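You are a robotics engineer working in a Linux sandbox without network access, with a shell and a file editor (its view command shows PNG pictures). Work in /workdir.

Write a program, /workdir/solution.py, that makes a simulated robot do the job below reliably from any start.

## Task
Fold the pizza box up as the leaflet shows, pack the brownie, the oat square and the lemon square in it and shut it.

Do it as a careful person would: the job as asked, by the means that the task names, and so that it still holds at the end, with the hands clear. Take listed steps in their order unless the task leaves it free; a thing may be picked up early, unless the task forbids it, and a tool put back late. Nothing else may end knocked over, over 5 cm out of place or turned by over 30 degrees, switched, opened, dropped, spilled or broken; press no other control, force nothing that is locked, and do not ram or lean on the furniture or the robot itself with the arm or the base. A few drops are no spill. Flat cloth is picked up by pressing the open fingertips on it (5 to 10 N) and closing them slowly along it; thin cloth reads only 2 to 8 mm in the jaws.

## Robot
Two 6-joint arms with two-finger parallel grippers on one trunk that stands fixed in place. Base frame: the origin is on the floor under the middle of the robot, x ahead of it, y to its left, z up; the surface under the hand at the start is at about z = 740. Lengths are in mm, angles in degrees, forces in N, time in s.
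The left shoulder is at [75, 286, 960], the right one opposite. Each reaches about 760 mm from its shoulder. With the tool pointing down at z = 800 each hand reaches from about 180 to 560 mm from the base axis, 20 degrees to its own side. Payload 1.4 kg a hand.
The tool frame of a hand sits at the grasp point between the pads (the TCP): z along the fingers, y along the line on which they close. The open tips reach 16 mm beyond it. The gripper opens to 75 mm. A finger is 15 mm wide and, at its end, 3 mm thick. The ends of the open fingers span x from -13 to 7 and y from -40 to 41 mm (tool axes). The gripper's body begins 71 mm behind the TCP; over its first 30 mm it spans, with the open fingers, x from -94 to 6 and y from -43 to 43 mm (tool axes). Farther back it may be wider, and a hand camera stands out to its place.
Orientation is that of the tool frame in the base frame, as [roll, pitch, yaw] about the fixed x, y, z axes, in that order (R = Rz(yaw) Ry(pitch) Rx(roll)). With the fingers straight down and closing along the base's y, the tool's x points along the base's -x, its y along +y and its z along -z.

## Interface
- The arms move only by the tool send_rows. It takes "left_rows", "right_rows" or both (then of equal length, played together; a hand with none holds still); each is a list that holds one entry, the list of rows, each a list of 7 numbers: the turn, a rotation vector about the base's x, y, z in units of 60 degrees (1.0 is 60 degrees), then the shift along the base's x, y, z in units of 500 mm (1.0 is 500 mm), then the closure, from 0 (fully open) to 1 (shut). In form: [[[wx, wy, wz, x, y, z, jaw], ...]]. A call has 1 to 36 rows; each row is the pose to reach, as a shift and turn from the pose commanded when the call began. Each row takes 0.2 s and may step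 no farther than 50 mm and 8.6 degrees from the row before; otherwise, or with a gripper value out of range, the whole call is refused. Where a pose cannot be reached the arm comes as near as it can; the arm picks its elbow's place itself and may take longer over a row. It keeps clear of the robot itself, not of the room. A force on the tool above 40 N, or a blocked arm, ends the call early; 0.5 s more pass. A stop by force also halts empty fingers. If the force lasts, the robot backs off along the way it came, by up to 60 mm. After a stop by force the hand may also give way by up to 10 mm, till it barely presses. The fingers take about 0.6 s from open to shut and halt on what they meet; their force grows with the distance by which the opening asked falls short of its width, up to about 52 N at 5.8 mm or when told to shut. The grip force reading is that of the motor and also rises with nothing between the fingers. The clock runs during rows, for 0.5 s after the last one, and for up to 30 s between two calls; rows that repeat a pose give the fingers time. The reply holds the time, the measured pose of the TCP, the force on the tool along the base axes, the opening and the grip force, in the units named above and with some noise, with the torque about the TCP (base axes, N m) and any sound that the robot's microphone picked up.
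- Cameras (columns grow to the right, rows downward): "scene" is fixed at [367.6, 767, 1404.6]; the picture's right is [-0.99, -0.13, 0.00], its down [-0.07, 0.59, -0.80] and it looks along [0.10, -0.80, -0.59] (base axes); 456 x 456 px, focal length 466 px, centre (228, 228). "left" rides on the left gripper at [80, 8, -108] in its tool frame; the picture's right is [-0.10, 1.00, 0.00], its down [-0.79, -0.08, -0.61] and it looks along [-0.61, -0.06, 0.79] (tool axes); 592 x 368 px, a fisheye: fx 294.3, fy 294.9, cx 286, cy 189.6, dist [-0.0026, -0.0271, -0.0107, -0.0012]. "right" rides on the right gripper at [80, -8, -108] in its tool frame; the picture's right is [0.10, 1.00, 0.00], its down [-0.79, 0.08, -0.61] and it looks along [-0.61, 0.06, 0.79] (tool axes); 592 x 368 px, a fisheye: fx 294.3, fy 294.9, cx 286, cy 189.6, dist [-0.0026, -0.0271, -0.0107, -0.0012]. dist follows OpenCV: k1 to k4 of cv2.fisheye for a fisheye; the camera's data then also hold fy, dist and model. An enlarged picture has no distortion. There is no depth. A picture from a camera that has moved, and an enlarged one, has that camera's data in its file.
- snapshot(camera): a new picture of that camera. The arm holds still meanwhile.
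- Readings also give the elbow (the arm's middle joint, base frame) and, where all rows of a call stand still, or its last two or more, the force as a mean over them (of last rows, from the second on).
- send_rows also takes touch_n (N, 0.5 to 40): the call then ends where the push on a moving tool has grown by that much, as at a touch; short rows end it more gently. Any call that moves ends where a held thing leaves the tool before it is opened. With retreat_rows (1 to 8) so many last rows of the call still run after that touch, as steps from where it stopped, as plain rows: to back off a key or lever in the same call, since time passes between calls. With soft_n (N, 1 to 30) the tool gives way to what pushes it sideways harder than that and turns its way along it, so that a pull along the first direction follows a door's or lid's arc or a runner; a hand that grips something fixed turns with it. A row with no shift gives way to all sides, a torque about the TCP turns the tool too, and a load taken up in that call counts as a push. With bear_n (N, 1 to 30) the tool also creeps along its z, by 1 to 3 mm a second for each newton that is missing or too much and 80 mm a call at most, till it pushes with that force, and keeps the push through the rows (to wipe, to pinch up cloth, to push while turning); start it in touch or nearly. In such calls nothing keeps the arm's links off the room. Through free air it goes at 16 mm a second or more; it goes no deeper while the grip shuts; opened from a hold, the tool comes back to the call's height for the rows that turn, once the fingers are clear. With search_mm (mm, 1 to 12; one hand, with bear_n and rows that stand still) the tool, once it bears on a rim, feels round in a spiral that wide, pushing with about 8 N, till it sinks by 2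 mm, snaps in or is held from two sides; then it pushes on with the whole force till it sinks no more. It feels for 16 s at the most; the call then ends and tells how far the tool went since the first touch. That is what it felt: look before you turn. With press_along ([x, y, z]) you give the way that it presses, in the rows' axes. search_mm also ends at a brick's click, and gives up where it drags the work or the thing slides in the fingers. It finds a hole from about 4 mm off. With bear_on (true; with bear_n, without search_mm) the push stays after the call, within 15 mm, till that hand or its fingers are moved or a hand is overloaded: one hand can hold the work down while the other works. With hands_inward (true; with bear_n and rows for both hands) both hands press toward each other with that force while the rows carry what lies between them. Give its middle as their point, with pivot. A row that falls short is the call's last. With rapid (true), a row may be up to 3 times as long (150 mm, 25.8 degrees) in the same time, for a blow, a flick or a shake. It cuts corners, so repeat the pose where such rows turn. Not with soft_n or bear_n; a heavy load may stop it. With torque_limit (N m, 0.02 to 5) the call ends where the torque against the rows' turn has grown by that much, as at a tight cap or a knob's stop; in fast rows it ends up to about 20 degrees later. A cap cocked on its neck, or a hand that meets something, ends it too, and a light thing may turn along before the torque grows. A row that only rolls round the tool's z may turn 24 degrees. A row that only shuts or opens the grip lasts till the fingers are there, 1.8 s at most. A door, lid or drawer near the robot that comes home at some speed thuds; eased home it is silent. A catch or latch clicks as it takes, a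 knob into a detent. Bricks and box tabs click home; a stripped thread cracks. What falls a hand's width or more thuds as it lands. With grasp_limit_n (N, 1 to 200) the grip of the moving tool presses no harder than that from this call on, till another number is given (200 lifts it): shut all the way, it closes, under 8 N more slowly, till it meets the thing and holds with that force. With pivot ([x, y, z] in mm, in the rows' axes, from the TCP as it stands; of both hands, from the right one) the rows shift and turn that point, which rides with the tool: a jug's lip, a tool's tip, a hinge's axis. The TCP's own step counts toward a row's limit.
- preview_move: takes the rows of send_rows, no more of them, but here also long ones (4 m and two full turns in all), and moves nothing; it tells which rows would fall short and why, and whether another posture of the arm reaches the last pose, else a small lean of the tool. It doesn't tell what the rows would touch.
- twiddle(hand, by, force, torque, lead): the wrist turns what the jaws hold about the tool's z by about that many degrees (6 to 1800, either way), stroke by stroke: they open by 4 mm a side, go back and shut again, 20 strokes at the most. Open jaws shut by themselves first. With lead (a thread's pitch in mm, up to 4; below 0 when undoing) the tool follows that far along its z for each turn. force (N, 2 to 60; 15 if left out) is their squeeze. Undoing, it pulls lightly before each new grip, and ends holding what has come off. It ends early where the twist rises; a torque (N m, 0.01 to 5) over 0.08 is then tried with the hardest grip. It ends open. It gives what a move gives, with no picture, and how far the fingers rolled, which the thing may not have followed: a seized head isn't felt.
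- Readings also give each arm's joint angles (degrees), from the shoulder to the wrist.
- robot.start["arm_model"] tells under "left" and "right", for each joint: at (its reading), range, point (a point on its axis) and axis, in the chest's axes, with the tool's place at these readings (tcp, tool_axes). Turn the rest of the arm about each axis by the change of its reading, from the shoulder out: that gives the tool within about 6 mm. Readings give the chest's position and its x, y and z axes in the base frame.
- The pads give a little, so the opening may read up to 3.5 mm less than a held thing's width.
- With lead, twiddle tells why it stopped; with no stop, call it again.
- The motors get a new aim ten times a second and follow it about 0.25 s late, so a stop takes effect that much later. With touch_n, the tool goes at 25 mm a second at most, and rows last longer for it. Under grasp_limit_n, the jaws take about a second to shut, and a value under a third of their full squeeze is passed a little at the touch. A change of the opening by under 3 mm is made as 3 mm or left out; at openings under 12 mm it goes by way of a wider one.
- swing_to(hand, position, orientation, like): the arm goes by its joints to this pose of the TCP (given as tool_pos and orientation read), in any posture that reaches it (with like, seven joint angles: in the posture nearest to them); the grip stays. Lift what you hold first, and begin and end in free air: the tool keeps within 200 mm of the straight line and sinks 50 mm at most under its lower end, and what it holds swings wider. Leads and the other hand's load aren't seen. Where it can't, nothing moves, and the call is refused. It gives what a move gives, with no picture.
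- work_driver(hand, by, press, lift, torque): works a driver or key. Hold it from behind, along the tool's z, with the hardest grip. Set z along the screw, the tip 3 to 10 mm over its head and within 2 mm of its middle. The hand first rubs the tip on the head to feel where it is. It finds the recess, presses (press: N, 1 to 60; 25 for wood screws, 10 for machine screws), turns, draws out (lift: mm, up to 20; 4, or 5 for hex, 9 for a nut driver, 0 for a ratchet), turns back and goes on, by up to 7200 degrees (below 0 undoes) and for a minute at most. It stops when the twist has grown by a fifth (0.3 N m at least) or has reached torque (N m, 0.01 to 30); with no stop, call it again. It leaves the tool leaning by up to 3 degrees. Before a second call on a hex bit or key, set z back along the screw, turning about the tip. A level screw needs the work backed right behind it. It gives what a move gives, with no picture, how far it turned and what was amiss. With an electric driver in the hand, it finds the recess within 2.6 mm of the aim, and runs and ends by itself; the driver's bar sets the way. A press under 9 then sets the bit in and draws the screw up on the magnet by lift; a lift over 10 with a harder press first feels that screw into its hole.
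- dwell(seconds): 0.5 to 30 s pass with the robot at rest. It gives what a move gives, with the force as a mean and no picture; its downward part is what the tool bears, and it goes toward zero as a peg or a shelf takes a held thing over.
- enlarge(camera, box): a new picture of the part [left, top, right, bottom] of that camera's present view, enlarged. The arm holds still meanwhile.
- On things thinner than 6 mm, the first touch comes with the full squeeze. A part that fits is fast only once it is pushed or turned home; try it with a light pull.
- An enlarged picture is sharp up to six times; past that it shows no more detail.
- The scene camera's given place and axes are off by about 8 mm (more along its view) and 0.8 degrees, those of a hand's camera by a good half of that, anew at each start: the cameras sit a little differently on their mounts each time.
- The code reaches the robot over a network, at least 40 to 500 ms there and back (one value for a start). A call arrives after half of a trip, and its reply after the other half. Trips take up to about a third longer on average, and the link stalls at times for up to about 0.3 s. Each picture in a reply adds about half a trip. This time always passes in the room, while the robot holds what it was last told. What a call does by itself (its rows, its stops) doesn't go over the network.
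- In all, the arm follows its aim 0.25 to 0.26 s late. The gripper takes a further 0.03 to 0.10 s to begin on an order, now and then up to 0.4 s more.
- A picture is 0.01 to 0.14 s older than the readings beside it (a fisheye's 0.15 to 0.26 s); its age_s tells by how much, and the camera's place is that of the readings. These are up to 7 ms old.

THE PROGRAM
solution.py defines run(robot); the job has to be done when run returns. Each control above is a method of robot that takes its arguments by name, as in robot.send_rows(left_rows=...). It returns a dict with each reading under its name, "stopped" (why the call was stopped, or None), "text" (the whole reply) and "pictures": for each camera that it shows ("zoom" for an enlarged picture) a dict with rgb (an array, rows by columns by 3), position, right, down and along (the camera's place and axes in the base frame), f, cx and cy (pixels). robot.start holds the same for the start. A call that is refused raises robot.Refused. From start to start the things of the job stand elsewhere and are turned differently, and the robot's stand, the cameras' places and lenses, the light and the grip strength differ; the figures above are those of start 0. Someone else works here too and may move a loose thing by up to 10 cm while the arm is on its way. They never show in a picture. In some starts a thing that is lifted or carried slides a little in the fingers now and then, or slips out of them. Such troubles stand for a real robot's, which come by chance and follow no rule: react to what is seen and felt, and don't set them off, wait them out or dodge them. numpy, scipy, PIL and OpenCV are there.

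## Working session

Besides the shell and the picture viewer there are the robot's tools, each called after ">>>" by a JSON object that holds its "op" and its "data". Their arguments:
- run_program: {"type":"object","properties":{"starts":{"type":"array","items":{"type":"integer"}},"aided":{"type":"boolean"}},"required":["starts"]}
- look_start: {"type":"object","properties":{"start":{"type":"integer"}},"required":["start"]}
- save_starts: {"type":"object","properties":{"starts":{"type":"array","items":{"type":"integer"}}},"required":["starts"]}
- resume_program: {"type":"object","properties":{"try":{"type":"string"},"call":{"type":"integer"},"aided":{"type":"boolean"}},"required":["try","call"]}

Start 0 reads:
time: 0.0
left_tool_pos: [264.3, 70.2, 988.0]
left_orientation: [-179.3, 0.4, 179.7]
left_force: [-0.4, 0.0, 0.4]
left_ft_torque: [0.0, 0.04, 0.0]
left_gripper_width: 75.0
left_gripper_force: 0.1
left_joint angles: [42.7, 13.9, 0.0, 87.0, 78.3, 89.7, 42.4]
left_elbow: [121.1, 243.0, 1215.9]
right_tool_pos: [314.7, -236.4, 1013.6]
right_orientation: [179.5, 0.0, -179.7]
right_force: [-0.5, -0.6, 0.1]
right_ft_torque: [0.03, -0.03, -0.03]
right_gripper_width: 75.0
right_gripper_force: 0.0
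right_joint angles: [11.7, 7.6, 0.0, 88.9, 83.4, 89.5, 11.5]
right_elbow: [114.1, -288.9, 1222.1]
chest position: [-0.0, -0.1, 960.0]
chest axes: [[1.0, 0.0, 0.0], [0.0, 1.0, 0.0], [0.0, 0.0, 1.0]]
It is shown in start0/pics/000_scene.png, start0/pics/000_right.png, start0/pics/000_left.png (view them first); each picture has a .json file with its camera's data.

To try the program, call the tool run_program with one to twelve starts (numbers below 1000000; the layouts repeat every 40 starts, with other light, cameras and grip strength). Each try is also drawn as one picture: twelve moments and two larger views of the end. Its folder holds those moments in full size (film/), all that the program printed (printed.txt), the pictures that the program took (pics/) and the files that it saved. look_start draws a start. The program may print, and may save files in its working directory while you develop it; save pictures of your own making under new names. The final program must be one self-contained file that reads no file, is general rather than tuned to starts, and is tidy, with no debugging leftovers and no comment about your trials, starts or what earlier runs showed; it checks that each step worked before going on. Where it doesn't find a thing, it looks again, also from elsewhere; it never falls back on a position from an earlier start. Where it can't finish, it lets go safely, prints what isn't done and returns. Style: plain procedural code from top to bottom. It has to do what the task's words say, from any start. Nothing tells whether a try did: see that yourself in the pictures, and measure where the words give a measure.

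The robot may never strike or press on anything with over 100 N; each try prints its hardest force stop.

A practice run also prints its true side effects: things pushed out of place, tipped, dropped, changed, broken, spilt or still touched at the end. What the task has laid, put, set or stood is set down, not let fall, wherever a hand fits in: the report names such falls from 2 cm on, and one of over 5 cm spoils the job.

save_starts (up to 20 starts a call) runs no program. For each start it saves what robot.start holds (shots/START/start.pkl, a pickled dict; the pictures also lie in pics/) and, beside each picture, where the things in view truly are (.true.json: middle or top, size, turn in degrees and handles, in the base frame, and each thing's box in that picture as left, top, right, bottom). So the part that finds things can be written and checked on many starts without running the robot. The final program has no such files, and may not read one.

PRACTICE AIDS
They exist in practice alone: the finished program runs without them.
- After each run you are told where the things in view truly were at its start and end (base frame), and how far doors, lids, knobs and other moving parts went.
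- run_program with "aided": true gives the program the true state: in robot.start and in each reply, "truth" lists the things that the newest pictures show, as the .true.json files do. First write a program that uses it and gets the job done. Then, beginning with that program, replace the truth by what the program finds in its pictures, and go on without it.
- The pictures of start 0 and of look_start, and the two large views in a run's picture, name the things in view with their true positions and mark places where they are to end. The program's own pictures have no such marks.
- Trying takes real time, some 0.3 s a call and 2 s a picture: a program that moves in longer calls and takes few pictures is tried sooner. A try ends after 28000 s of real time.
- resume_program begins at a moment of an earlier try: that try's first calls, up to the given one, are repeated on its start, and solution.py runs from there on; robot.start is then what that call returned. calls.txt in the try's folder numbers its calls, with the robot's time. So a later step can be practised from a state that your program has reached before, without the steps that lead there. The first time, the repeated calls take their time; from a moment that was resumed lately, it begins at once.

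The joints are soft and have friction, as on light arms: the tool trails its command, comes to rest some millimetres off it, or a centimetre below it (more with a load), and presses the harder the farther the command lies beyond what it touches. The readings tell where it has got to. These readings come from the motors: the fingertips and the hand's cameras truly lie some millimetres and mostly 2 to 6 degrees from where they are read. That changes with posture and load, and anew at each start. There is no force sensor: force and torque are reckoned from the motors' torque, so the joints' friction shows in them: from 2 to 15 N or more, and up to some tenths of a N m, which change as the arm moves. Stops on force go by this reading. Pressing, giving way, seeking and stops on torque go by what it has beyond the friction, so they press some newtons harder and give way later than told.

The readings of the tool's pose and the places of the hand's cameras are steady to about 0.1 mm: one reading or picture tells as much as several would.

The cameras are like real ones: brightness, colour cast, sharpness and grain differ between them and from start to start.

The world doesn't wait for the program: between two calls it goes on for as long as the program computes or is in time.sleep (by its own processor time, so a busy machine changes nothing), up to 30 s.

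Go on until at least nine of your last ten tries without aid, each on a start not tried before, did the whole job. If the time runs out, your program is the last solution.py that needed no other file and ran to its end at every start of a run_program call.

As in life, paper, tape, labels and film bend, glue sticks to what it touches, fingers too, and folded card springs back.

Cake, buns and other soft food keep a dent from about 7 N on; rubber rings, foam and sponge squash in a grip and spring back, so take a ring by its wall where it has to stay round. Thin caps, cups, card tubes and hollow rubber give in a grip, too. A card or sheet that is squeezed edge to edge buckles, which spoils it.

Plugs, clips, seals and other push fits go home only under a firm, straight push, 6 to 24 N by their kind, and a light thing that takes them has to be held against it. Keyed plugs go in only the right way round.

```bash
cd /workdir; ls -laR . | head -50; cat start0/pics/*.json; nproc; free -g; python3 -V
```

```text
.:
total 16
drwxr-xr-x  4 agent agent 4096 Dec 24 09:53 .
drwxr-xr-x 22 root  root  4096 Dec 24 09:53 ..
drwxr-xr-x  2 agent agent 4096 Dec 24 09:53 pics
drwxr-xr-x  3 agent agent 4096 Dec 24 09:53 start0

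./pics:
total 8
drwxr-xr-x 2 agent agent 4096 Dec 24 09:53 .
drwxr-xr-x 4 agent agent 4096 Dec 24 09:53 ..

./start0:
total 12
drwxr-xr-x 3 agent agent 4096 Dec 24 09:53 .
drwxr-xr-x 4 agent agent 4096 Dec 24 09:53 ..
drwxr-xr-x 2 agent agent 4096 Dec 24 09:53 pics

./start0/pics:
total 1004
drwxr-xr-x 2 agent agent   4096 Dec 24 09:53 .
drwxr-xr-x 3 agent agent   4096 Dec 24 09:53 ..
-rw-r--r-- 1 agent agent    276 Jan  1  1970 000_left.json
-rw-r--r-- 1 agent agent 315983 Jan  1  1970 000_left.png
-rw-r--r-- 1 agent agent    275 Jan  1  1970 000_right.json
-rw-r--r-- 1 agent agent 331548 Jan  1  1970 000_right.png
-rw-r--r-- 1 agent agent    196 Jan  1  1970 000_scene.json
-rw-r--r-- 1 agent agent 353320 Jan  1  1970 000_scene.png
{"position": [184.5, 79.9, 1095.1], "right": [0.1023, 0.9947, -0.0124], "down": [0.7832, -0.0727, 0.6174], "along": [0.6133, -0.0729, -0.7865], "f": 294.3, "cx": 286.0, "cy": 189.6, "fy": 294.9, "dist": [-0.0026, -0.0271, -0.0107, -0.0012], "model": "fisheye", "age_s": 0.161}{"position": [234.8, -246.3, 1121.6], "right": [-0.1017, 0.9948, 0.0089], "down": [0.7868, 0.075, 0.6126], "along": [0.6087, 0.0694, -0.7903], "f": 294.3, "cx": 286.0, "cy": 189.6, "fy": 294.9, "dist": [-0.0026, -0.0271, -0.0107, -0.0012], "model": "fisheye", "age_s": 0.202}{"position": [367.6, 767.0, 1404.6], "right": [-0.992, -0.1259, 0.0], "down": [-0.0749, 0.5901, -0.8039], "along": [0.1012, -0.7975, -0.5948], "f": 465.8, "cx": 228.0, "cy": 228.0, "age_s": 0.064}2
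               total        used        free      shared  buff/cache   available
Mem:               3           0           3           0           0           3
Swap:              0           0           0
Python 3.13.15
```

View /workdir/start0/pics/000_scene.png

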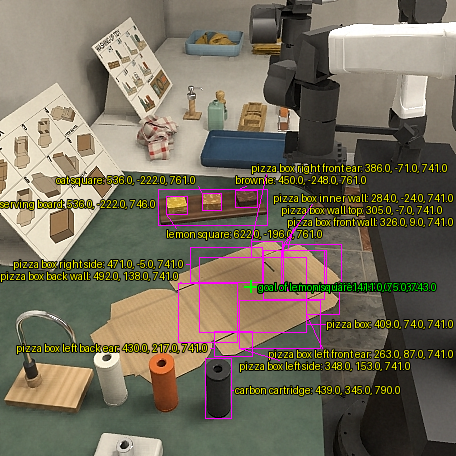

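View /workdir/start0/pics/000_right.png

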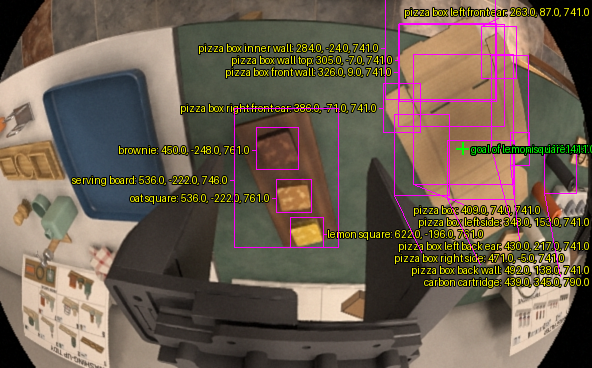

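View /workdir/start0/pics/000_left.png

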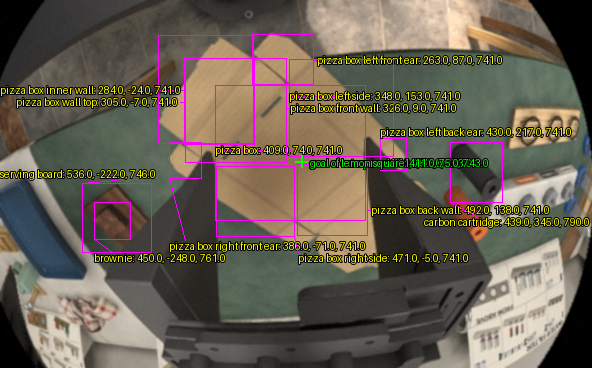

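>>> {"op": "save_starts", "data": {"starts": [0,1,2,3,4,5,6,7,8,9,10,11,12,13,14,15,16,17,18,19]}}

```text
shots/0: start.pkl, pics/000_scene.true.json, pics/000_right.true.json, pics/000_left.true.json
shots/1: start.pkl, pics/000_scene.true.json, pics/000_right.true.json, pics/000_left.true.json
shots/2: start.pkl, pics/000_scene.true.json, pics/000_right.true.json, pics/000_left.true.json
shots/3: start.pkl, pics/000_scene.true.json, pics/000_right.true.json, pics/000_left.true.json
shots/4: start.pkl, pics/000_scene.true.json, pics/000_right.true.json, pics/000_left.true.json
shots/5: start.pkl, pics/000_scene.true.json, pics/000_right.true.json, pics/000_left.true.json
shots/6: start.pkl, pics/000_scene.true.json, pics/000_right.true.json, pics/000_left.true.json
shots/7: start.pkl, pics/000_scene.true.json, pics/000_right.true.json, pics/000_left.true.json
shots/8: start.pkl, pics/000_scene.true.json, pics/000_right.true.json, pics/000_left.true.json
shots/9: start.pkl, pics/000_scene.true.json, pics/000_right.true.json, pics/000_left.true.json
shots/10: start.pkl, pics/000_scene.true.json, pics/000_right.true.json, pics/000_left.true.json
shots/11: start.pkl, pics/000_scene.true.json, pics/000_right.true.json, pics/000_left.true.json
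shots/12: start.pkl, pics/000_scene.true.json, pics/000_right.true.json, pics/000_left.true.json
shots/13: start.pkl, pics/000_scene.true.json, pics/000_right.true.json, pics/000_left.true.json
shots/14: start.pkl, pics/000_scene.true.json, pics/000_right.true.json, pics/000_left.true.json
shots/15: start.pkl, pics/000_scene.true.json, pics/000_right.true.json, pics/000_left.true.json
shots/16: start.pkl, pics/000_scene.true.json, pics/000_right.true.json, pics/000_left.true.json
shots/17: start.pkl, pics/000_scene.true.json, pics/000_right.true.json, pics/000_left.true.json
shots/18: start.pkl, pics/000_scene.true.json, pics/000_right.true.json, pics/000_left.true.json
shots/19: start.pkl, pics/000_scene.true.json, pics/000_right.true.json, pics/000_left.true.json
```

>>> {"op": "save_starts", "data": {"starts": [20,21,22,23,24,25,26,27,28,29,30,31,32,33,34,35,36,37,38,39]}}

```text
shots/20: start.pkl, pics/000_scene.true.json, pics/000_right.true.json, pics/000_left.true.json
shots/21: start.pkl, pics/000_scene.true.json, pics/000_right.true.json, pics/000_left.true.json
shots/22: start.pkl, pics/000_scene.true.json, pics/000_right.true.json, pics/000_left.true.json
shots/23: start.pkl, pics/000_scene.true.json, pics/000_right.true.json, pics/000_left.true.json
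shots/24: start.pkl, pics/000_scene.true.json, pics/000_right.true.json, pics/000_left.true.json
shots/25: start.pkl, pics/000_scene.true.json, pics/000_right.true.json, pics/000_left.true.json
shots/26: start.pkl, pics/000_scene.true.json, pics/000_right.true.json, pics/000_left.true.json
shots/27: start.pkl, pics/000_scene.true.json, pics/000_right.true.json, pics/000_left.true.json
shots/28: start.pkl, pics/000_scene.true.json, pics/000_right.true.json, pics/000_left.true.json
shots/29: start.pkl, pics/000_scene.true.json, pics/000_right.true.json, pics/000_left.true.json
shots/30: start.pkl, pics/000_scene.true.json, pics/000_right.true.json, pics/000_left.true.json
shots/31: start.pkl, pics/000_scene.true.json, pics/000_right.true.json, pics/000_left.true.json
shots/32: start.pkl, pics/000_scene.true.json, pics/000_right.true.json, pics/000_left.true.json
shots/33: start.pkl, pics/000_scene.true.json, pics/000_right.true.json, pics/000_left.true.json
shots/34: start.pkl, pics/000_scene.true.json, pics/000_right.true.json, pics/000_left.true.json
shots/35: start.pkl, pics/000_scene.true.json, pics/000_right.true.json, pics/000_left.true.json
shots/36: start.pkl, pics/000_scene.true.json, pics/000_right.true.json, pics/000_left.true.json
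shots/37: start.pkl, pics/000_scene.true.json, pics/000_right.true.json, pics/000_left.true.json
shots/38: start.pkl, pics/000_scene.true.json, pics/000_right.true.json, pics/000_left.true.json
shots/39: start.pkl, pics/000_scene.true.json, pics/000_right.true.json, pics/000_left.true.json
```

```bash
cd /workdir; ls -R shots/0; cat shots/0/pics/000_scene.true.json; echo; python3 -c "
import pickle
s=pickle.load(open('shots/0/start.pkl','rb'))
for k,v in s.items():
    if k=='pictures':
        for c,p in v.items(): print(c,{a:(b.shape if a=='rgb' else b) for a,b in p.items()})
    else: print(k,repr(v))
"; pip list 2>/dev/null
```

```text
shots/0:
pics
start.pkl

shots/0/pics:
000_left.json
000_left.png
000_left.true.json
000_right.json
000_right.png
000_right.true.json
000_scene.json
000_scene.png
000_scene.true.json
{"time_s": 0.0, "things": [{"name": "pizza box", "centre": [409.0, 74.0, 741.0], "size": [153.0, 163.0, 3.0], "yaw": -52.0, "tilt": 0, "foot_top_z": [740.0, 743.0], "box": [199, 257, 306, 332]}, {"name": "brownie", "centre": [450.0, -248.0, 761.0], "size": [48.0, 48.0, 19.0], "yaw": -69.0, "tilt": 0, "foot_top_z": [752.0, 771.0], "box": [235, 190, 257, 207]}, {"name": "pizza box inside", "top": [411.0, 75.0, 743.0], "size": [126.0, 126.0], "yaw": -52.0}, {"name": "oat square", "centre": [536.0, -222.0, 761.0], "size": [48.0, 48.0, 19.0], "yaw": -79.0, "tilt": 0, "foot_top_z": [752.0, 771.0], "box": [202, 193, 221, 210]}, {"name": "lemon square", "centre": [622.0, -196.0, 761.0], "size": [48.0, 48.0, 19.0], "yaw": -70.0, "tilt": 0, "foot_top_z": [752.0, 771.0], "box": [166, 196, 187, 214]}, {"name": "pizza box left front ear", "centre": [263.0, 87.0, 741.0], "handles": [[251.0, 65.0, 741.0]], "moves": "turns", "axis": [-0.61, 0.79, 0.0], "pivot": [286.0,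 105.0, 741.0], "now": -0.0, "shut_open": [90.0, 0.0], "box": [306, 290, 339, 314]}, {"name": "pizza box front wall", "centre": [326.0, 9.0, 741.0], "moves": "turns", "axis": [-0.61, 0.79, 0.0], "pivot": [345.0, 24.0, 741.0], "now": -0.0, "shut_open": [90.0, 0.0], "box": [263, 250, 324, 299]}, {"name": "pizza box wall top", "centre": [305.0, -7.0, 741.0], "moves": "turns", "axis": [-0.61, 0.79, 0.0], "pivot": [308.0, -5.0, 741.0], "now": -0.0, "shut_open": [90.0, 0.0], "box": [281, 250, 326, 290]}, {"name": "pizza box inner wall", "centre": [284.0, -24.0, 741.0], "handles": [[272.0, -33.0, 741.0]], "moves": "turns", "axis": [-0.61, 0.79, 0.0], "pivot": [302.0, -9.0, 741.0], "now": -0.0, "shut_open": [90.0, 0.0], "box": [283, 244, 341, 289]}, {"name": "pizza box left side", "centre": [348.0, 153.0, 741.0], "moves": "turns", "axis": [0.79, 0.61, 0.0], "pivot": [362.0, 134.0, 741.0], "now": -0.0, "shut_open": [90.0, 0.0], "box": [239, 300, 320, 348]}, {"name": "pizza box right front ear", "centre": [386.0, -71.0, 741.0], "handles": [[365.0, -82.0, 741.0]], "moves": "turns", "axis": [-0.61, 0.79, 0.0], "pivot": [409.0, -54.0, 741.0], "now": -0.0, "shut_open": [90.0, 0.0], "box": [251, 241, 282, 257]}, {"name": "pizza box left back ear", "centre": [430.0, 217.0, 741.0], "handles": [[452.0, 222.0, 741.0]], "moves": "turns", "axis": [0.61, -0.79, 0.0], "pivot": [409.0, 201.0, 741.0], "now": 0.0, "shut_open": [90.0, 0.0], "box": [214, 331, 252, 356]}, {"name": "pizza box right side", "centre": [471.0, -5.0, 741.0], "moves": "turns", "axis": [-0.79, -0.61, 0.0], "pivot": [456.0, 13.0, 741.0], "now": -0.0, "shut_open": [90.0, 0.0], "box": [190, 247, 262, 282]}, {"name": "pizza box back wall", "centre": [492.0, 138.0, 741.0], "moves": "turns", "axis": [0.61, -0.79, 0.0], "pivot": [474.0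, 124.0, 741.0], "now": -0.0, "shut_open": [90.0, 0.0], "box": [178, 283, 237, 342]}, {"name": "serving board", "centre": [536.0, -222.0, 746.0], "size": [110.0, 270.0, 12.0], "yaw": -73.0, "tilt": 0, "foot_top_z": [740.0, 752.0], "box": [158, 189, 267, 225]}, {"name": "carbon cartridge", "centre": [439.0, 345.0, 790.0], "size": [38.0, 38.0, 100.0], "yaw": -90.0, "tilt": 0, "foot_top_z": [740.0, 840.0], "box": [205, 358, 231, 418]}]}
stopped None
text 'time: 0.0\nleft_tool_pos: [264.3, 70.2, 988.0]\nleft_orientation: [-179.3, 0.4, 179.7]\nleft_force: [-0.4, 0.0, 0.4]\nleft_ft_torque: [0.0, 0.04, 0.0]\nleft_gripper_width: 75.0\nleft_gripper_force: 0.1\nleft_joint angles: [42.7, 13.9, 0.0, 87.0, 78.3, 89.7, 42.4]\nleft_elbow: [121.1, 243.0, 1215.9]\nright_tool_pos: [314.7, -236.4, 1013.6]\nright_orientation: [179.5, 0.0, -179.7]\nright_force: [-0.5, -0.6, 0.1]\nright_ft_torque: [0.03, -0.03, -0.03]\nright_gripper_width: 75.0\nright_gripper_force: 0.0\nright_joint angles: [11.7, 7.6, 0.0, 88.9, 83.4, 89.5, 11.5]\nright_elbow: [114.1, -288.9, 1222.1]\nchest position: [-0.0, -0.1, 960.0]\nchest axes: [[1.0, 0.0, 0.0], [0.0, 1.0, 0.0], [0.0, 0.0, 1.0]]'
time 0.0
left_tool_pos [264.3, 70.2, 988.0]
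left_orientation [-179.3, 0.4, 179.7]
left_force [-0.4, 0.0, 0.4]
left_ft_torque [0.0, 0.04, 0.0]
left_gripper_width 75.0
left_gripper_force 0.1
left_joint angles [42.7, 13.9, 0.0, 87.0, 78.3, 89.7, 42.4]
left_elbow [121.1, 243.0, 1215.9]
right_tool_pos [314.7, -236.4, 1013.6]
right_orientation [179.5, 0.0, -179.7]
right_force [-0.5, -0.6, 0.1]
right_ft_torque [0.03, -0.03, -0.03]
right_gripper_width 75.0
right_gripper_force 0.0
right_joint angles [11.7, 7.6, 0.0, 88.9, 83.4, 89.5, 11.5]
right_elbow [114.1, -288.9, 1222.1]
chest position [-0.0, -0.1, 960.0]
chest axes [[1.0, 0.0, 0.0], [0.0, 1.0, 0.0], [0.0, 0.0, 1.0]]
scene {'position': array([ 367.6,  767. , 1404.6]), 'right': array([-0.992 , -0.1259,  0.    ]), 'down': array([-0.0749,  0.5901, -0.8039]), 'along': array([ 0.1012, -0.7975, -0.5948]), 'f': 465.8, 'cx': 228.0, 'cy': 228.0, 'age_s': 0.064, 'rgb': (456, 456, 3)}
right {'position': array([ 234.8, -246.3, 1121.6]), 'right': array([-0.1017,  0.9948,  0.0089]), 'down': array([0.7868, 0.075 , 0.6126]), 'along': array([ 0.6087,  0.0694, -0.7903]), 'f': 294.3, 'cx': 286.0, 'cy': 189.6, 'fy': 294.9, 'dist': array([-0.0026, -0.0271, -0.0107, -0.0012]), 'model': 'fisheye', 'age_s': 0.202, 'rgb': (368, 592, 3)}
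left {'position': array([ 184.5,   79.9, 1095.1]), 'right': array([ 0.1023,  0.9947, -0.0124]), 'down': array([ 0.7832, -0.0727,  0.6174]), 'along': array([ 0.6133, -0.0729, -0.7865]), 'f': 294.3, 'cx': 286.0, 'cy': 189.6, 'fy': 294.9, 'dist': array([-0.0026, -0.0271, -0.0107, -0.0012]), 'model': 'fisheye', 'age_s': 0.161, 'rgb': (368, 592, 3)}
arm_model {'left': {'at': [42.67, 13.91, 0.0, 87.01, 78.33, 89.71, 42.41], 'range': [[-148.0, 173.0], [-88.0, 118.0], [0.0, 0.0], [2.0, 175.0], [-88.0, 88.0], [2.0, 178.0], [-118.0, 118.0]], 'point': [[60.0, 300.0, -40.9], [74.7, 286.4, 0.0], [74.7, 286.4, 0.0], [121.3, 243.4, 256.3], [306.6, 72.7, 268.8], [336.4, 45.3, 195.3], [307.6, 71.6, 159.5]], 'axis': [[0.0, 0.0, -1.0], [0.6777, 0.7353, 0.0], [0.0, 0.0, 0.0], [0.6777, 0.7353, 0.0], [0.6777, 0.7353, 0.0], [0.7353, -0.6777, 0.0132], [-0.0063, 0.0127, 0.9999]], 'slides': [False, False, False, False, False, False, False], 'tcp': [264.4, 70.1, 28.2], 'tool_axes': [[-1.0, 0.0044, -0.0063], [0.0045, 0.9999, -0.0126], [0.0063, -0.0127, -0.9999]]}, 'right': {'at': [11.73, 7.56, 0.0, 88.88, 83.43, 89.46, 11.48], 'range': [[-148.0, 173.0], [-88.0, 118.0], [0.0, 0.0], [2.0, 175.0], [-88.0, 88.0], [2.0, 178.0], [-118.0, 118.0]], 'point': [[60.0, -300.0, -40.9], [79.6, -295.9, 0.0], [79.6, -295.9, 0.0], [113.6, -288.8, 261.7], [358.6, -238.0, 293.8], [397.4, -229.9, 219.9], [358.7, -237.6, 184.5]], 'axis': [[0.0, 0.0, 1.0], [-0.2033, 0.9791, 0.0], [0.0, 0.0, 0.0], [-0.2033, 0.9791, 0.0], [-0.2033, 0.9791, 0.0], [-0.9791, -0.2033, -0.0022], [0.0002, 0.0096, -1.0]], 'slides': [False, False, False, False, False, False, False], 'tcp': [314.8, -236.6, 53.5], 'tool_axes': [[-1.0, -0.0044, -0.0003], [-0.0044, 0.9999, 0.0096], [0.0002, 0.0096, -1.0]]}}
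```

```bash
cd /workdir; mkdir -p tmp; cat > tmp/montage.py <<'E'
import pickle,sys,numpy as np
from PIL import Image, ImageDraw
def mont(ims,cols,out,labels=None):
    w=max(i.shape[1] for i in ims);h=max(i.shape[0] for i in ims)
    rows=(len(ims)+cols-1)//cols
    M=Image.new('RGB',(w*cols,h*rows))
    for k,i in enumerate(ims):
        im=Image.fromarray(i)
        if labels: ImageDraw.Draw(im).text((3,3),str(labels[k]),fill=(255,0,0))
        M.paste(im,(w*(k%cols),h*(k//cols)))
    M.save(out)
if __name__=='__main__':
    for a in (0,12,24):
        ims=[pickle.load(open(f'shots/{s}/start.pkl','rb'))['pictures']['scene']['rgb'] for s in range(a,a+12)]
        mont(ims,4,f'tmp/scene{a}.png',list(range(a,a+12)))
E
python3 tmp/montage.py; python3 - <<'E'
import json,pickle
for s in range(40):
    T={}
    for c in ('scene','left','right'):
        for t in json.load(open(f'/workdir/shots/{s}/pics/000_{c}.true.json'))['things']: T[t['name']]=t
    st=pickle.load(open(f'/workdir/shots/{s}/start.pkl','rb'))
    b=T['pizza box']
    print(s,b['centre'],b['size'],b['yaw'],'|',*[(T[n]['centre'],T[n]['yaw'],T[n]['size'][0],T[n]['size'][2]) for n in ('brownie','oat square','lemon square')],'|',[ (n,t.get('centre')) for n,t in T.items() if not n.startswith('pizza') and n not in('brownie','oat square','lemon square')])
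E
```

```text
0 [409.0, 74.0, 741.0] [153.0, 163.0, 3.0] -52.0 | ([450.0, -248.0, 761.0], -69.0, 48.0, 19.0) ([536.0, -222.0, 761.0], -79.0, 48.0, 19.0) ([622.0, -196.0, 761.0], -70.0, 48.0, 19.0) | [('serving board', [536.0, -222.0, 746.0]), ('carbon cartridge', [439.0, 345.0, 790.0])]
1 [383.0, 165.0, 741.0] [153.0, 163.0, 3.0] -89.0 | ([553.0, -256.0, 761.0], 12.0, 48.0, 19.0) ([540.0, -167.0, 761.0], 2.0, 48.0, 19.0) ([527.0, -78.0, 761.0], 11.0, 48.0, 19.0) | [('blue tray', [414.0, -488.0, 755.0])]
2 [385.0, 136.0, 741.0] [153.0, 163.0, 3.0] -58.0 | ([510.0, -57.0, 761.0], -149.0, 48.0, 19.0) ([551.0, -138.0, 761.0], -159.0, 48.0, 19.0) ([593.0, -218.0, 761.0], -150.0, 48.0, 19.0) | [('blue tray', [414.0, -488.0, 755.0]), ('sponge rack', [314.0, -700.0, 769.0])]
3 [342.0, 179.0, 741.0] [153.0, 163.0, 3.0] -86.0 | ([588.0, -155.0, 761.0], 32.0, 48.0, 19.0) ([547.0, -75.0, 761.0], 22.0, 48.0, 19.0) ([505.0, 5.0, 761.0], 31.0, 48.0, 19.0) | [('blue tray', [364.0, -388.0, 755.0]), ('sponge rack', [264.0, -600.0, 769.0])]
4 [369.0, 217.0, 741.0] [153.0, 163.0, 3.0] -87.0 | ([572.0, -66.0, 761.0], 132.0, 48.0, 19.0) ([502.0, -122.0, 761.0], 122.0, 48.0, 19.0) ([431.0, -178.0, 761.0], 131.0, 48.0, 19.0) | [('blue tray', [414.0, -438.0, 755.0]), ('sponge rack', [314.0, -650.0, 769.0])]
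5 [356.0, 114.0, 741.0] [153.0, 163.0, 3.0] -95.0 | ([549.0, -105.0, 761.0], 153.0, 48.0, 19.0) ([503.0, -183.0, 761.0], 143.0, 48.0, 19.0) ([458.0, -260.0, 761.0], 152.0, 48.0, 19.0) | [('serving board', [503.0, -183.0, 746.0])]
6 [326.0, 218.0, 741.0] [153.0, 163.0, 3.0] -101.0 | ([481.0, -153.0, 761.0], 46.0, 48.0, 19.0) ([420.0, -86.0, 761.0], 36.0, 48.0, 19.0) ([359.0, -20.0, 761.0], 45.0, 48.0, 19.0) | [('serving board', [420.0, -86.0, 746.0]), ('mineral cartridge', [374.0, 445.0, 790.0])]
7 [330.0, 112.0, 741.0] [153.0, 163.0, 3.0] -57.0 | ([413.0, -107.0, 761.0], -130.0, 48.0, 19.0) ([478.0, -169.0, 761.0], -140.0, 48.0, 19.0) ([542.0, -232.0, 761.0], -131.0, 48.0, 19.0) | [('blue tray', [364.0, -488.0, 755.0]), ('sponge rack', [264.0, -700.0, 769.0])]
8 [405.0, 111.0, 741.0] [153.0, 163.0, 3.0] -84.0 | ([446.0, -175.0, 761.0], -52.0, 48.0, 19.0) ([521.0, -125.0, 761.0], -62.0, 48.0, 19.0) ([596.0, -75.0, 761.0], -53.0, 48.0, 19.0) | [('blue tray', [414.0, -488.0, 755.0]), ('carbon cartridge', [389.0, 395.0, 790.0])]
9 [440.0, 198.0, 741.0] [153.0, 163.0, 3.0] -76.0 | ([303.0, -113.0, 761.0], -55.0, 48.0, 19.0) ([380.0, -67.0, 761.0], -65.0, 48.0, 19.0) ([457.0, -21.0, 761.0], -56.0, 48.0, 19.0) | [('serving board', [380.0, -67.0, 746.0]), ('carbon cartridge', [339.0, 445.0, 790.0])]
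10 [360.0, 176.0, 741.0] [153.0, 163.0, 3.0] -114.0 | ([458.0, -213.0, 761.0], 53.0, 48.0, 19.0) ([390.0, -154.0, 761.0], 43.0, 48.0, 19.0) ([322.0, -96.0, 761.0], 52.0, 48.0, 19.0) | [('serving board', [390.0, -154.0, 746.0])]
11 [385.0, 216.0, 741.0] [153.0, 163.0, 3.0] -100.0 | ([564.0, -192.0, 761.0], 27.0, 48.0, 19.0) ([528.0, -109.0, 761.0], 17.0, 48.0, 19.0) ([492.0, -27.0, 761.0], 26.0, 48.0, 19.0) | [('blue tray', [364.0, -438.0, 755.0]), ('soap dispenser', [494.0, -615.0, 789.0]), ('sponge rack', [264.0, -650.0, 769.0]), ('tidy base', [374.0, -700.0, 754.0])]
12 [458.0, 67.0, 741.0] [153.0, 163.0, 3.0] -74.0 | ([513.0, -157.0, 761.0], 171.0, 48.0, 19.0) ([493.0, -245.0, 761.0], 161.0, 48.0, 19.0) ([473.0, -332.0, 761.0], 170.0, 48.0, 19.0) | [('carbon cartridge', [339.0, 295.0, 790.0]), ('serving board', [493.0, -245.0, 746.0]), ('mineral cartridge', [424.0, 295.0, 790.0])]
13 [309.0, 126.0, 741.0] [153.0, 163.0, 3.0] -96.0 | ([392.0, -90.0, 761.0], 91.0, 48.0, 19.0) ([302.0, -86.0, 761.0], 81.0, 48.0, 19.0) ([212.0, -82.0, 761.0], 90.0, 48.0, 19.0) | [('serving board', [302.0, -86.0, 746.0])]
14 [330.0, 206.0, 741.0] [153.0, 163.0, 3.0] -62.0 | ([436.0, -30.0, 761.0], -113.0, 48.0, 19.0) ([516.0, -71.0, 761.0], -123.0, 48.0, 19.0) ([596.0, -112.0, 761.0], -114.0, 48.0, 19.0) | [('blue tray', [364.0, -438.0, 755.0]), ('soap dispenser', [494.0, -615.0, 789.0]), ('carbon cartridge', [339.0, 445.0, 790.0]), ('sponge rack', [264.0, -650.0, 769.0])]
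15 [402.0, 86.0, 741.0] [153.0, 163.0, 3.0] -104.0 | ([443.0, -268.0, 761.0], -84.0, 48.0, 19.0) ([533.0, -264.0, 761.0], -94.0, 48.0, 19.0) ([623.0, -261.0, 761.0], -85.0, 48.0, 19.0) | [('carbon cartridge', [339.0, 295.0, 790.0]), ('mineral cartridge', [424.0, 295.0, 790.0])]
16 [381.0, 128.0, 741.0] [153.0, 163.0, 3.0] -97.0 | ([486.0, -119.0, 761.0], 118.0, 48.0, 19.0) ([404.0, -155.0, 761.0], 108.0, 48.0, 19.0) ([321.0, -192.0, 761.0], 117.0, 48.0, 19.0) | [('carbon cartridge', [339.0, 345.0, 790.0]), ('mineral cartridge', [424.0, 345.0, 790.0])]
17 [313.0, 240.0, 741.0] [153.0, 163.0, 3.0] -108.0 | ([542.0, -64.0, 761.0], 157.0, 48.0, 19.0) ([501.0, -144.0, 761.0], 147.0, 48.0, 19.0) ([460.0, -224.0, 761.0], 156.0, 48.0, 19.0) | [('mineral cartridge', [374.0, 445.0, 790.0])]
18 [446.0, 228.0, 741.0] [153.0, 163.0, 3.0] -88.0 | ([457.0, -174.0, 761.0], -20.0, 48.0, 19.0) ([494.0, -92.0, 761.0], -30.0, 48.0, 19.0) ([531.0, -10.0, 761.0], -21.0, 48.0, 19.0) | [('serving board', [494.0, -92.0, 746.0]), ('carbon cartridge', [439.0, 445.0, 790.0])]
19 [318.0, 107.0, 741.0] [153.0, 163.0, 3.0] -108.0 | ([317.0, -175.0, 761.0], -81.0, 48.0, 19.0) ([407.0, -168.0, 761.0], -91.0, 48.0, 19.0) ([497.0, -161.0, 761.0], -82.0, 48.0, 19.0) | [('serving board', [407.0, -168.0, 746.0])]
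20 [339.0, 153.0, 741.0] [153.0, 163.0, 3.0] -100.0 | ([657.0, -79.0, 761.0], 143.0, 48.0, 19.0) ([599.0, -147.0, 761.0], 133.0, 48.0, 19.0) ([540.0, -216.0, 761.0], 142.0, 48.0, 19.0) | [('carbon cartridge', [389.0, 395.0, 790.0])]
21 [422.0, 178.0, 741.0] [153.0, 163.0, 3.0] -94.0 | ([511.0, -44.0, 761.0], -166.0, 48.0, 19.0) ([526.0, -132.0, 761.0], -176.0, 48.0, 19.0) ([540.0, -221.0, 761.0], -167.0, 48.0, 19.0) | [('blue tray', [414.0, -488.0, 755.0]), ('sponge rack', [314.0, -700.0, 769.0]), ('soap dispenser', [544.0, -665.0, 789.0]), ('tidy base', [424.0, -750.0, 754.0])]
22 [295.0, 7.0, 741.0] [153.0, 163.0, 3.0] -78.0 | ([380.0, -223.0, 761.0], 171.0, 48.0, 19.0) ([360.0, -310.0, 761.0], 161.0, 48.0, 19.0) ([341.0, -398.0, 761.0], 170.0, 48.0, 19.0) | [('serving board', [360.0, -310.0, 746.0])]
23 [390.0, 170.0, 741.0] [153.0, 163.0, 3.0] -94.0 | ([367.0, -88.0, 761.0], -175.0, 48.0, 19.0) ([367.0, -178.0, 761.0], 175.0, 48.0, 19.0) ([368.0, -268.0, 761.0], -176.0, 48.0, 19.0) | [('serving board', [367.0, -178.0, 746.0])]
24 [378.0, 63.0, 741.0] [153.0, 163.0, 3.0] -122.0 | ([414.0, -251.0, 761.0], 76.0, 48.0, 19.0) ([329.0, -223.0, 761.0], 66.0, 48.0, 19.0) ([243.0, -195.0, 761.0], 75.0, 48.0, 19.0) | [('serving board', [329.0, -223.0, 746.0]), ('carbon cartridge', [289.0, 295.0, 790.0])]
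25 [349.0, 78.0, 741.0] [153.0, 163.0, 3.0] -112.0 | ([298.0, -280.0, 761.0], -46.0, 48.0, 19.0) ([367.0, -222.0, 761.0], -56.0, 48.0, 19.0) ([436.0, -164.0, 761.0], -47.0, 48.0, 19.0) | [('serving board', [367.0, -222.0, 746.0])]
26 [379.0, 68.0, 741.0] [153.0, 163.0, 3.0] -85.0 | ([440.0, -284.0, 761.0], -40.0, 48.0, 19.0) ([502.0, -219.0, 761.0], -50.0, 48.0, 19.0) ([565.0, -154.0, 761.0], -41.0, 48.0, 19.0) | [('blue tray', [464.0, -538.0, 755.0])]
27 [269.0, 170.0, 741.0] [153.0, 163.0, 3.0] -92.0 | ([481.0, -10.0, 761.0], 165.0, 48.0, 19.0) ([451.0, -95.0, 761.0], 155.0, 48.0, 19.0) ([421.0, -180.0, 761.0], 164.0, 48.0, 19.0) | [('serving board', [451.0, -95.0, 746.0])]
28 [328.0, 209.0, 741.0] [153.0, 163.0, 3.0] -110.0 | ([530.0, -147.0, 761.0], 74.0, 48.0, 19.0) ([445.0, -116.0, 761.0], 64.0, 48.0, 19.0) ([360.0, -86.0, 761.0], 73.0, 48.0, 19.0) | [('serving board', [445.0, -116.0, 746.0])]
29 [326.0, 95.0, 741.0] [153.0, 163.0, 3.0] -100.0 | ([335.0, -342.0, 761.0], -10.0, 48.0, 19.0) ([357.0, -255.0, 761.0], -20.0, 48.0, 19.0) ([379.0, -168.0, 761.0], -11.0, 48.0, 19.0) | [('serving board', [357.0, -255.0, 746.0])]
30 [335.0, 48.0, 741.0] [153.0, 163.0, 3.0] -83.0 | ([357.0, -258.0, 761.0], -50.0, 48.0, 19.0) ([430.0, -205.0, 761.0], -60.0, 48.0, 19.0) ([503.0, -152.0, 761.0], -51.0, 48.0, 19.0) | [('serving board', [430.0, -205.0, 746.0])]
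31 [345.0, 261.0, 741.0] [153.0, 163.0, 3.0] -98.0 | ([495.0, 29.0, 761.0], -130.0, 48.0, 19.0) ([559.0, -33.0, 761.0], -140.0, 48.0, 19.0) ([624.0, -96.0, 761.0], -131.0, 48.0, 19.0) | [('carbon cartridge', [339.0, 495.0, 790.0]), ('mineral cartridge', [424.0, 495.0, 790.0])]
32 [380.0, 149.0, 741.0] [153.0, 163.0, 3.0] -76.0 | ([389.0, -215.0, 761.0], 41.0, 48.0, 19.0) ([335.0, -143.0, 761.0], 31.0, 48.0, 19.0) ([282.0, -70.0, 761.0], 40.0, 48.0, 19.0) | [('serving board', [335.0, -143.0, 746.0]), ('carbon cartridge', [289.0, 395.0, 790.0])]
33 [437.0, 148.0, 741.0] [153.0, 163.0, 3.0] -97.0 | ([607.0, -60.0, 761.0], 156.0, 48.0, 19.0) ([564.0, -139.0, 761.0], 146.0, 48.0, 19.0) ([522.0, -219.0, 761.0], 155.0, 48.0, 19.0) | [('blue tray', [414.0, -488.0, 755.0]), ('sponge rack', [314.0, -700.0, 769.0])]
34 [347.0, 99.0, 741.0] [153.0, 163.0, 3.0] -90.0 | ([446.0, -125.0, 761.0], 171.0, 48.0, 19.0) ([426.0, -213.0, 761.0], 161.0, 48.0, 19.0) ([407.0, -301.0, 761.0], 170.0, 48.0, 19.0) | [('serving board', [426.0, -213.0, 746.0])]
35 [308.0, 80.0, 741.0] [153.0, 163.0, 3.0] -92.0 | ([305.0, -133.0, 761.0], -139.0, 48.0, 19.0) ([360.0, -205.0, 761.0], -149.0, 48.0, 19.0) ([415.0, -276.0, 761.0], -140.0, 48.0, 19.0) | [('serving board', [360.0, -205.0, 746.0])]
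36 [371.0, 230.0, 741.0] [153.0, 163.0, 3.0] -98.0 | ([592.0, -175.0, 761.0], 42.0, 48.0, 19.0) ([536.0, -104.0, 761.0], 32.0, 48.0, 19.0) ([481.0, -33.0, 761.0], 41.0, 48.0, 19.0) | [('blue tray', [364.0, -438.0, 755.0]), ('sponge rack', [264.0, -650.0, 769.0])]
37 [324.0, 88.0, 741.0] [153.0, 163.0, 3.0] -127.0 | ([525.0, -261.0, 761.0], 64.0, 48.0, 19.0) ([448.0, -215.0, 761.0], 54.0, 48.0, 19.0) ([370.0, -170.0, 761.0], 63.0, 48.0, 19.0) | [('blue tray', [314.0, -588.0, 755.0])]
38 [420.0, 211.0, 741.0] [153.0, 163.0, 3.0] -76.0 | ([557.0, -205.0, 761.0], 18.0, 48.0, 19.0) ([535.0, -118.0, 761.0], 8.0, 48.0, 19.0) ([512.0, -31.0, 761.0], 17.0, 48.0, 19.0) | [('mineral cartridge', [424.0, 445.0, 790.0]), ('carbon cartridge', [339.0, 445.0, 790.0]), ('blue tray', [364.0, -438.0, 755.0])]
39 [373.0, 243.0, 741.0] [153.0, 163.0, 3.0] -79.0 | ([371.0, -44.0, 761.0], -87.0, 48.0, 19.0) ([461.0, -45.0, 761.0], -97.0, 48.0, 19.0) ([551.0, -46.0, 761.0], -88.0, 48.0, 19.0) | [('blue tray', [364.0, -438.0, 755.0]), ('soap dispenser', [494.0, -615.0, 789.0])]
```

View /workdir/tmp/scene0.png

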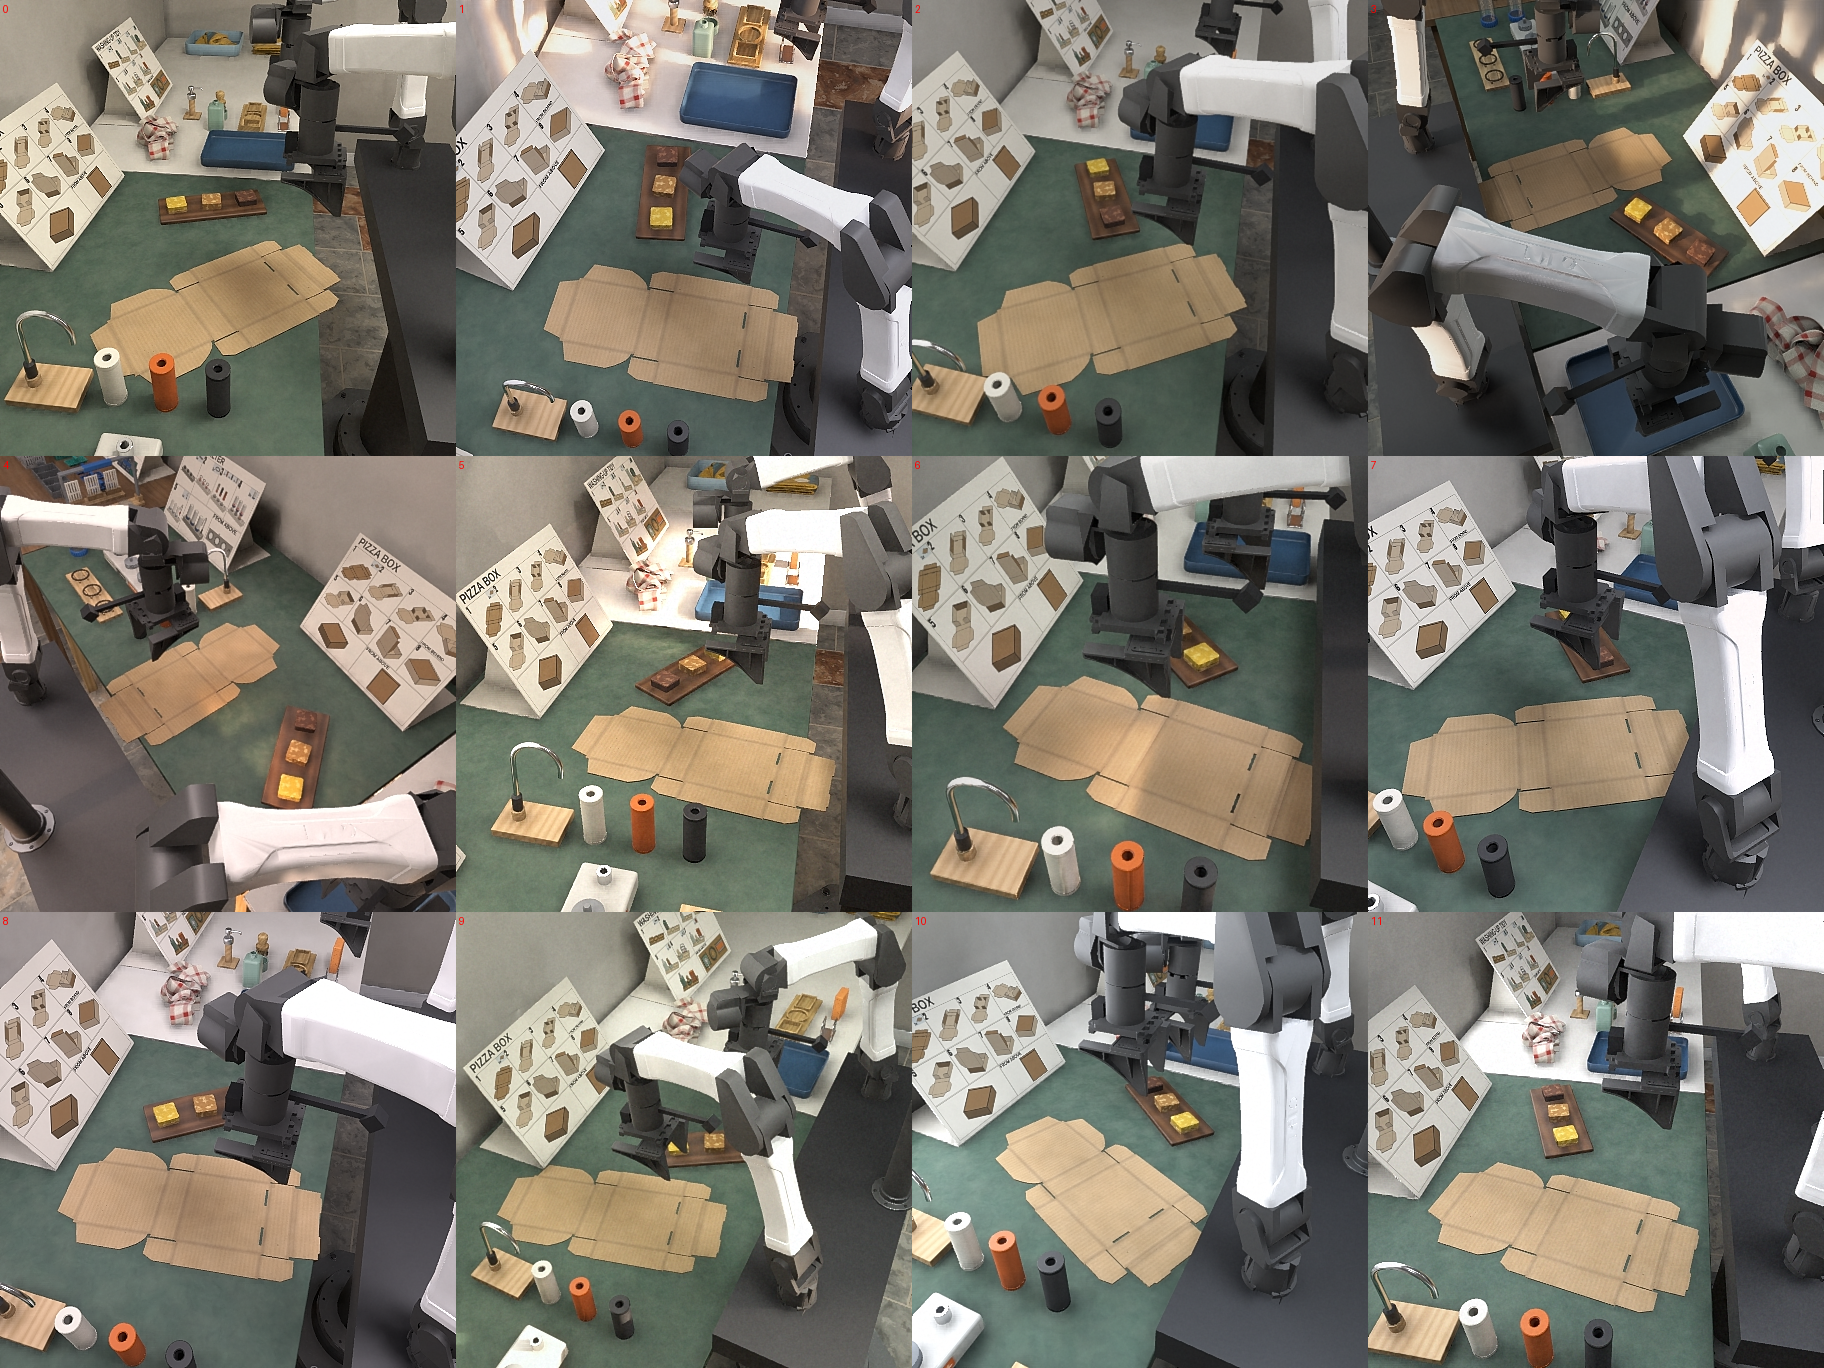

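```bash
cd /workdir; cat > solution.py <<'E'
import numpy as np, pickle
def run(robot):
    print(robot.start.get('truth'))
    print([m for m in dir(robot) if not m.startswith('_')])
    for box in ([0,60,200,260],[0,70,100,170],[50,60,150,160],[0,140,100,240],[60,130,160,230],[30,170,130,270],[100,200,400,420]):
        r=robot.enlarge(camera='scene',box=box)
        print(r['text'], r['pictures'].keys(), {k:(v.shape if k=='rgb' else v) for k,v in r['pictures']['zoom'].items()})
E
```

```text
(no output)
```

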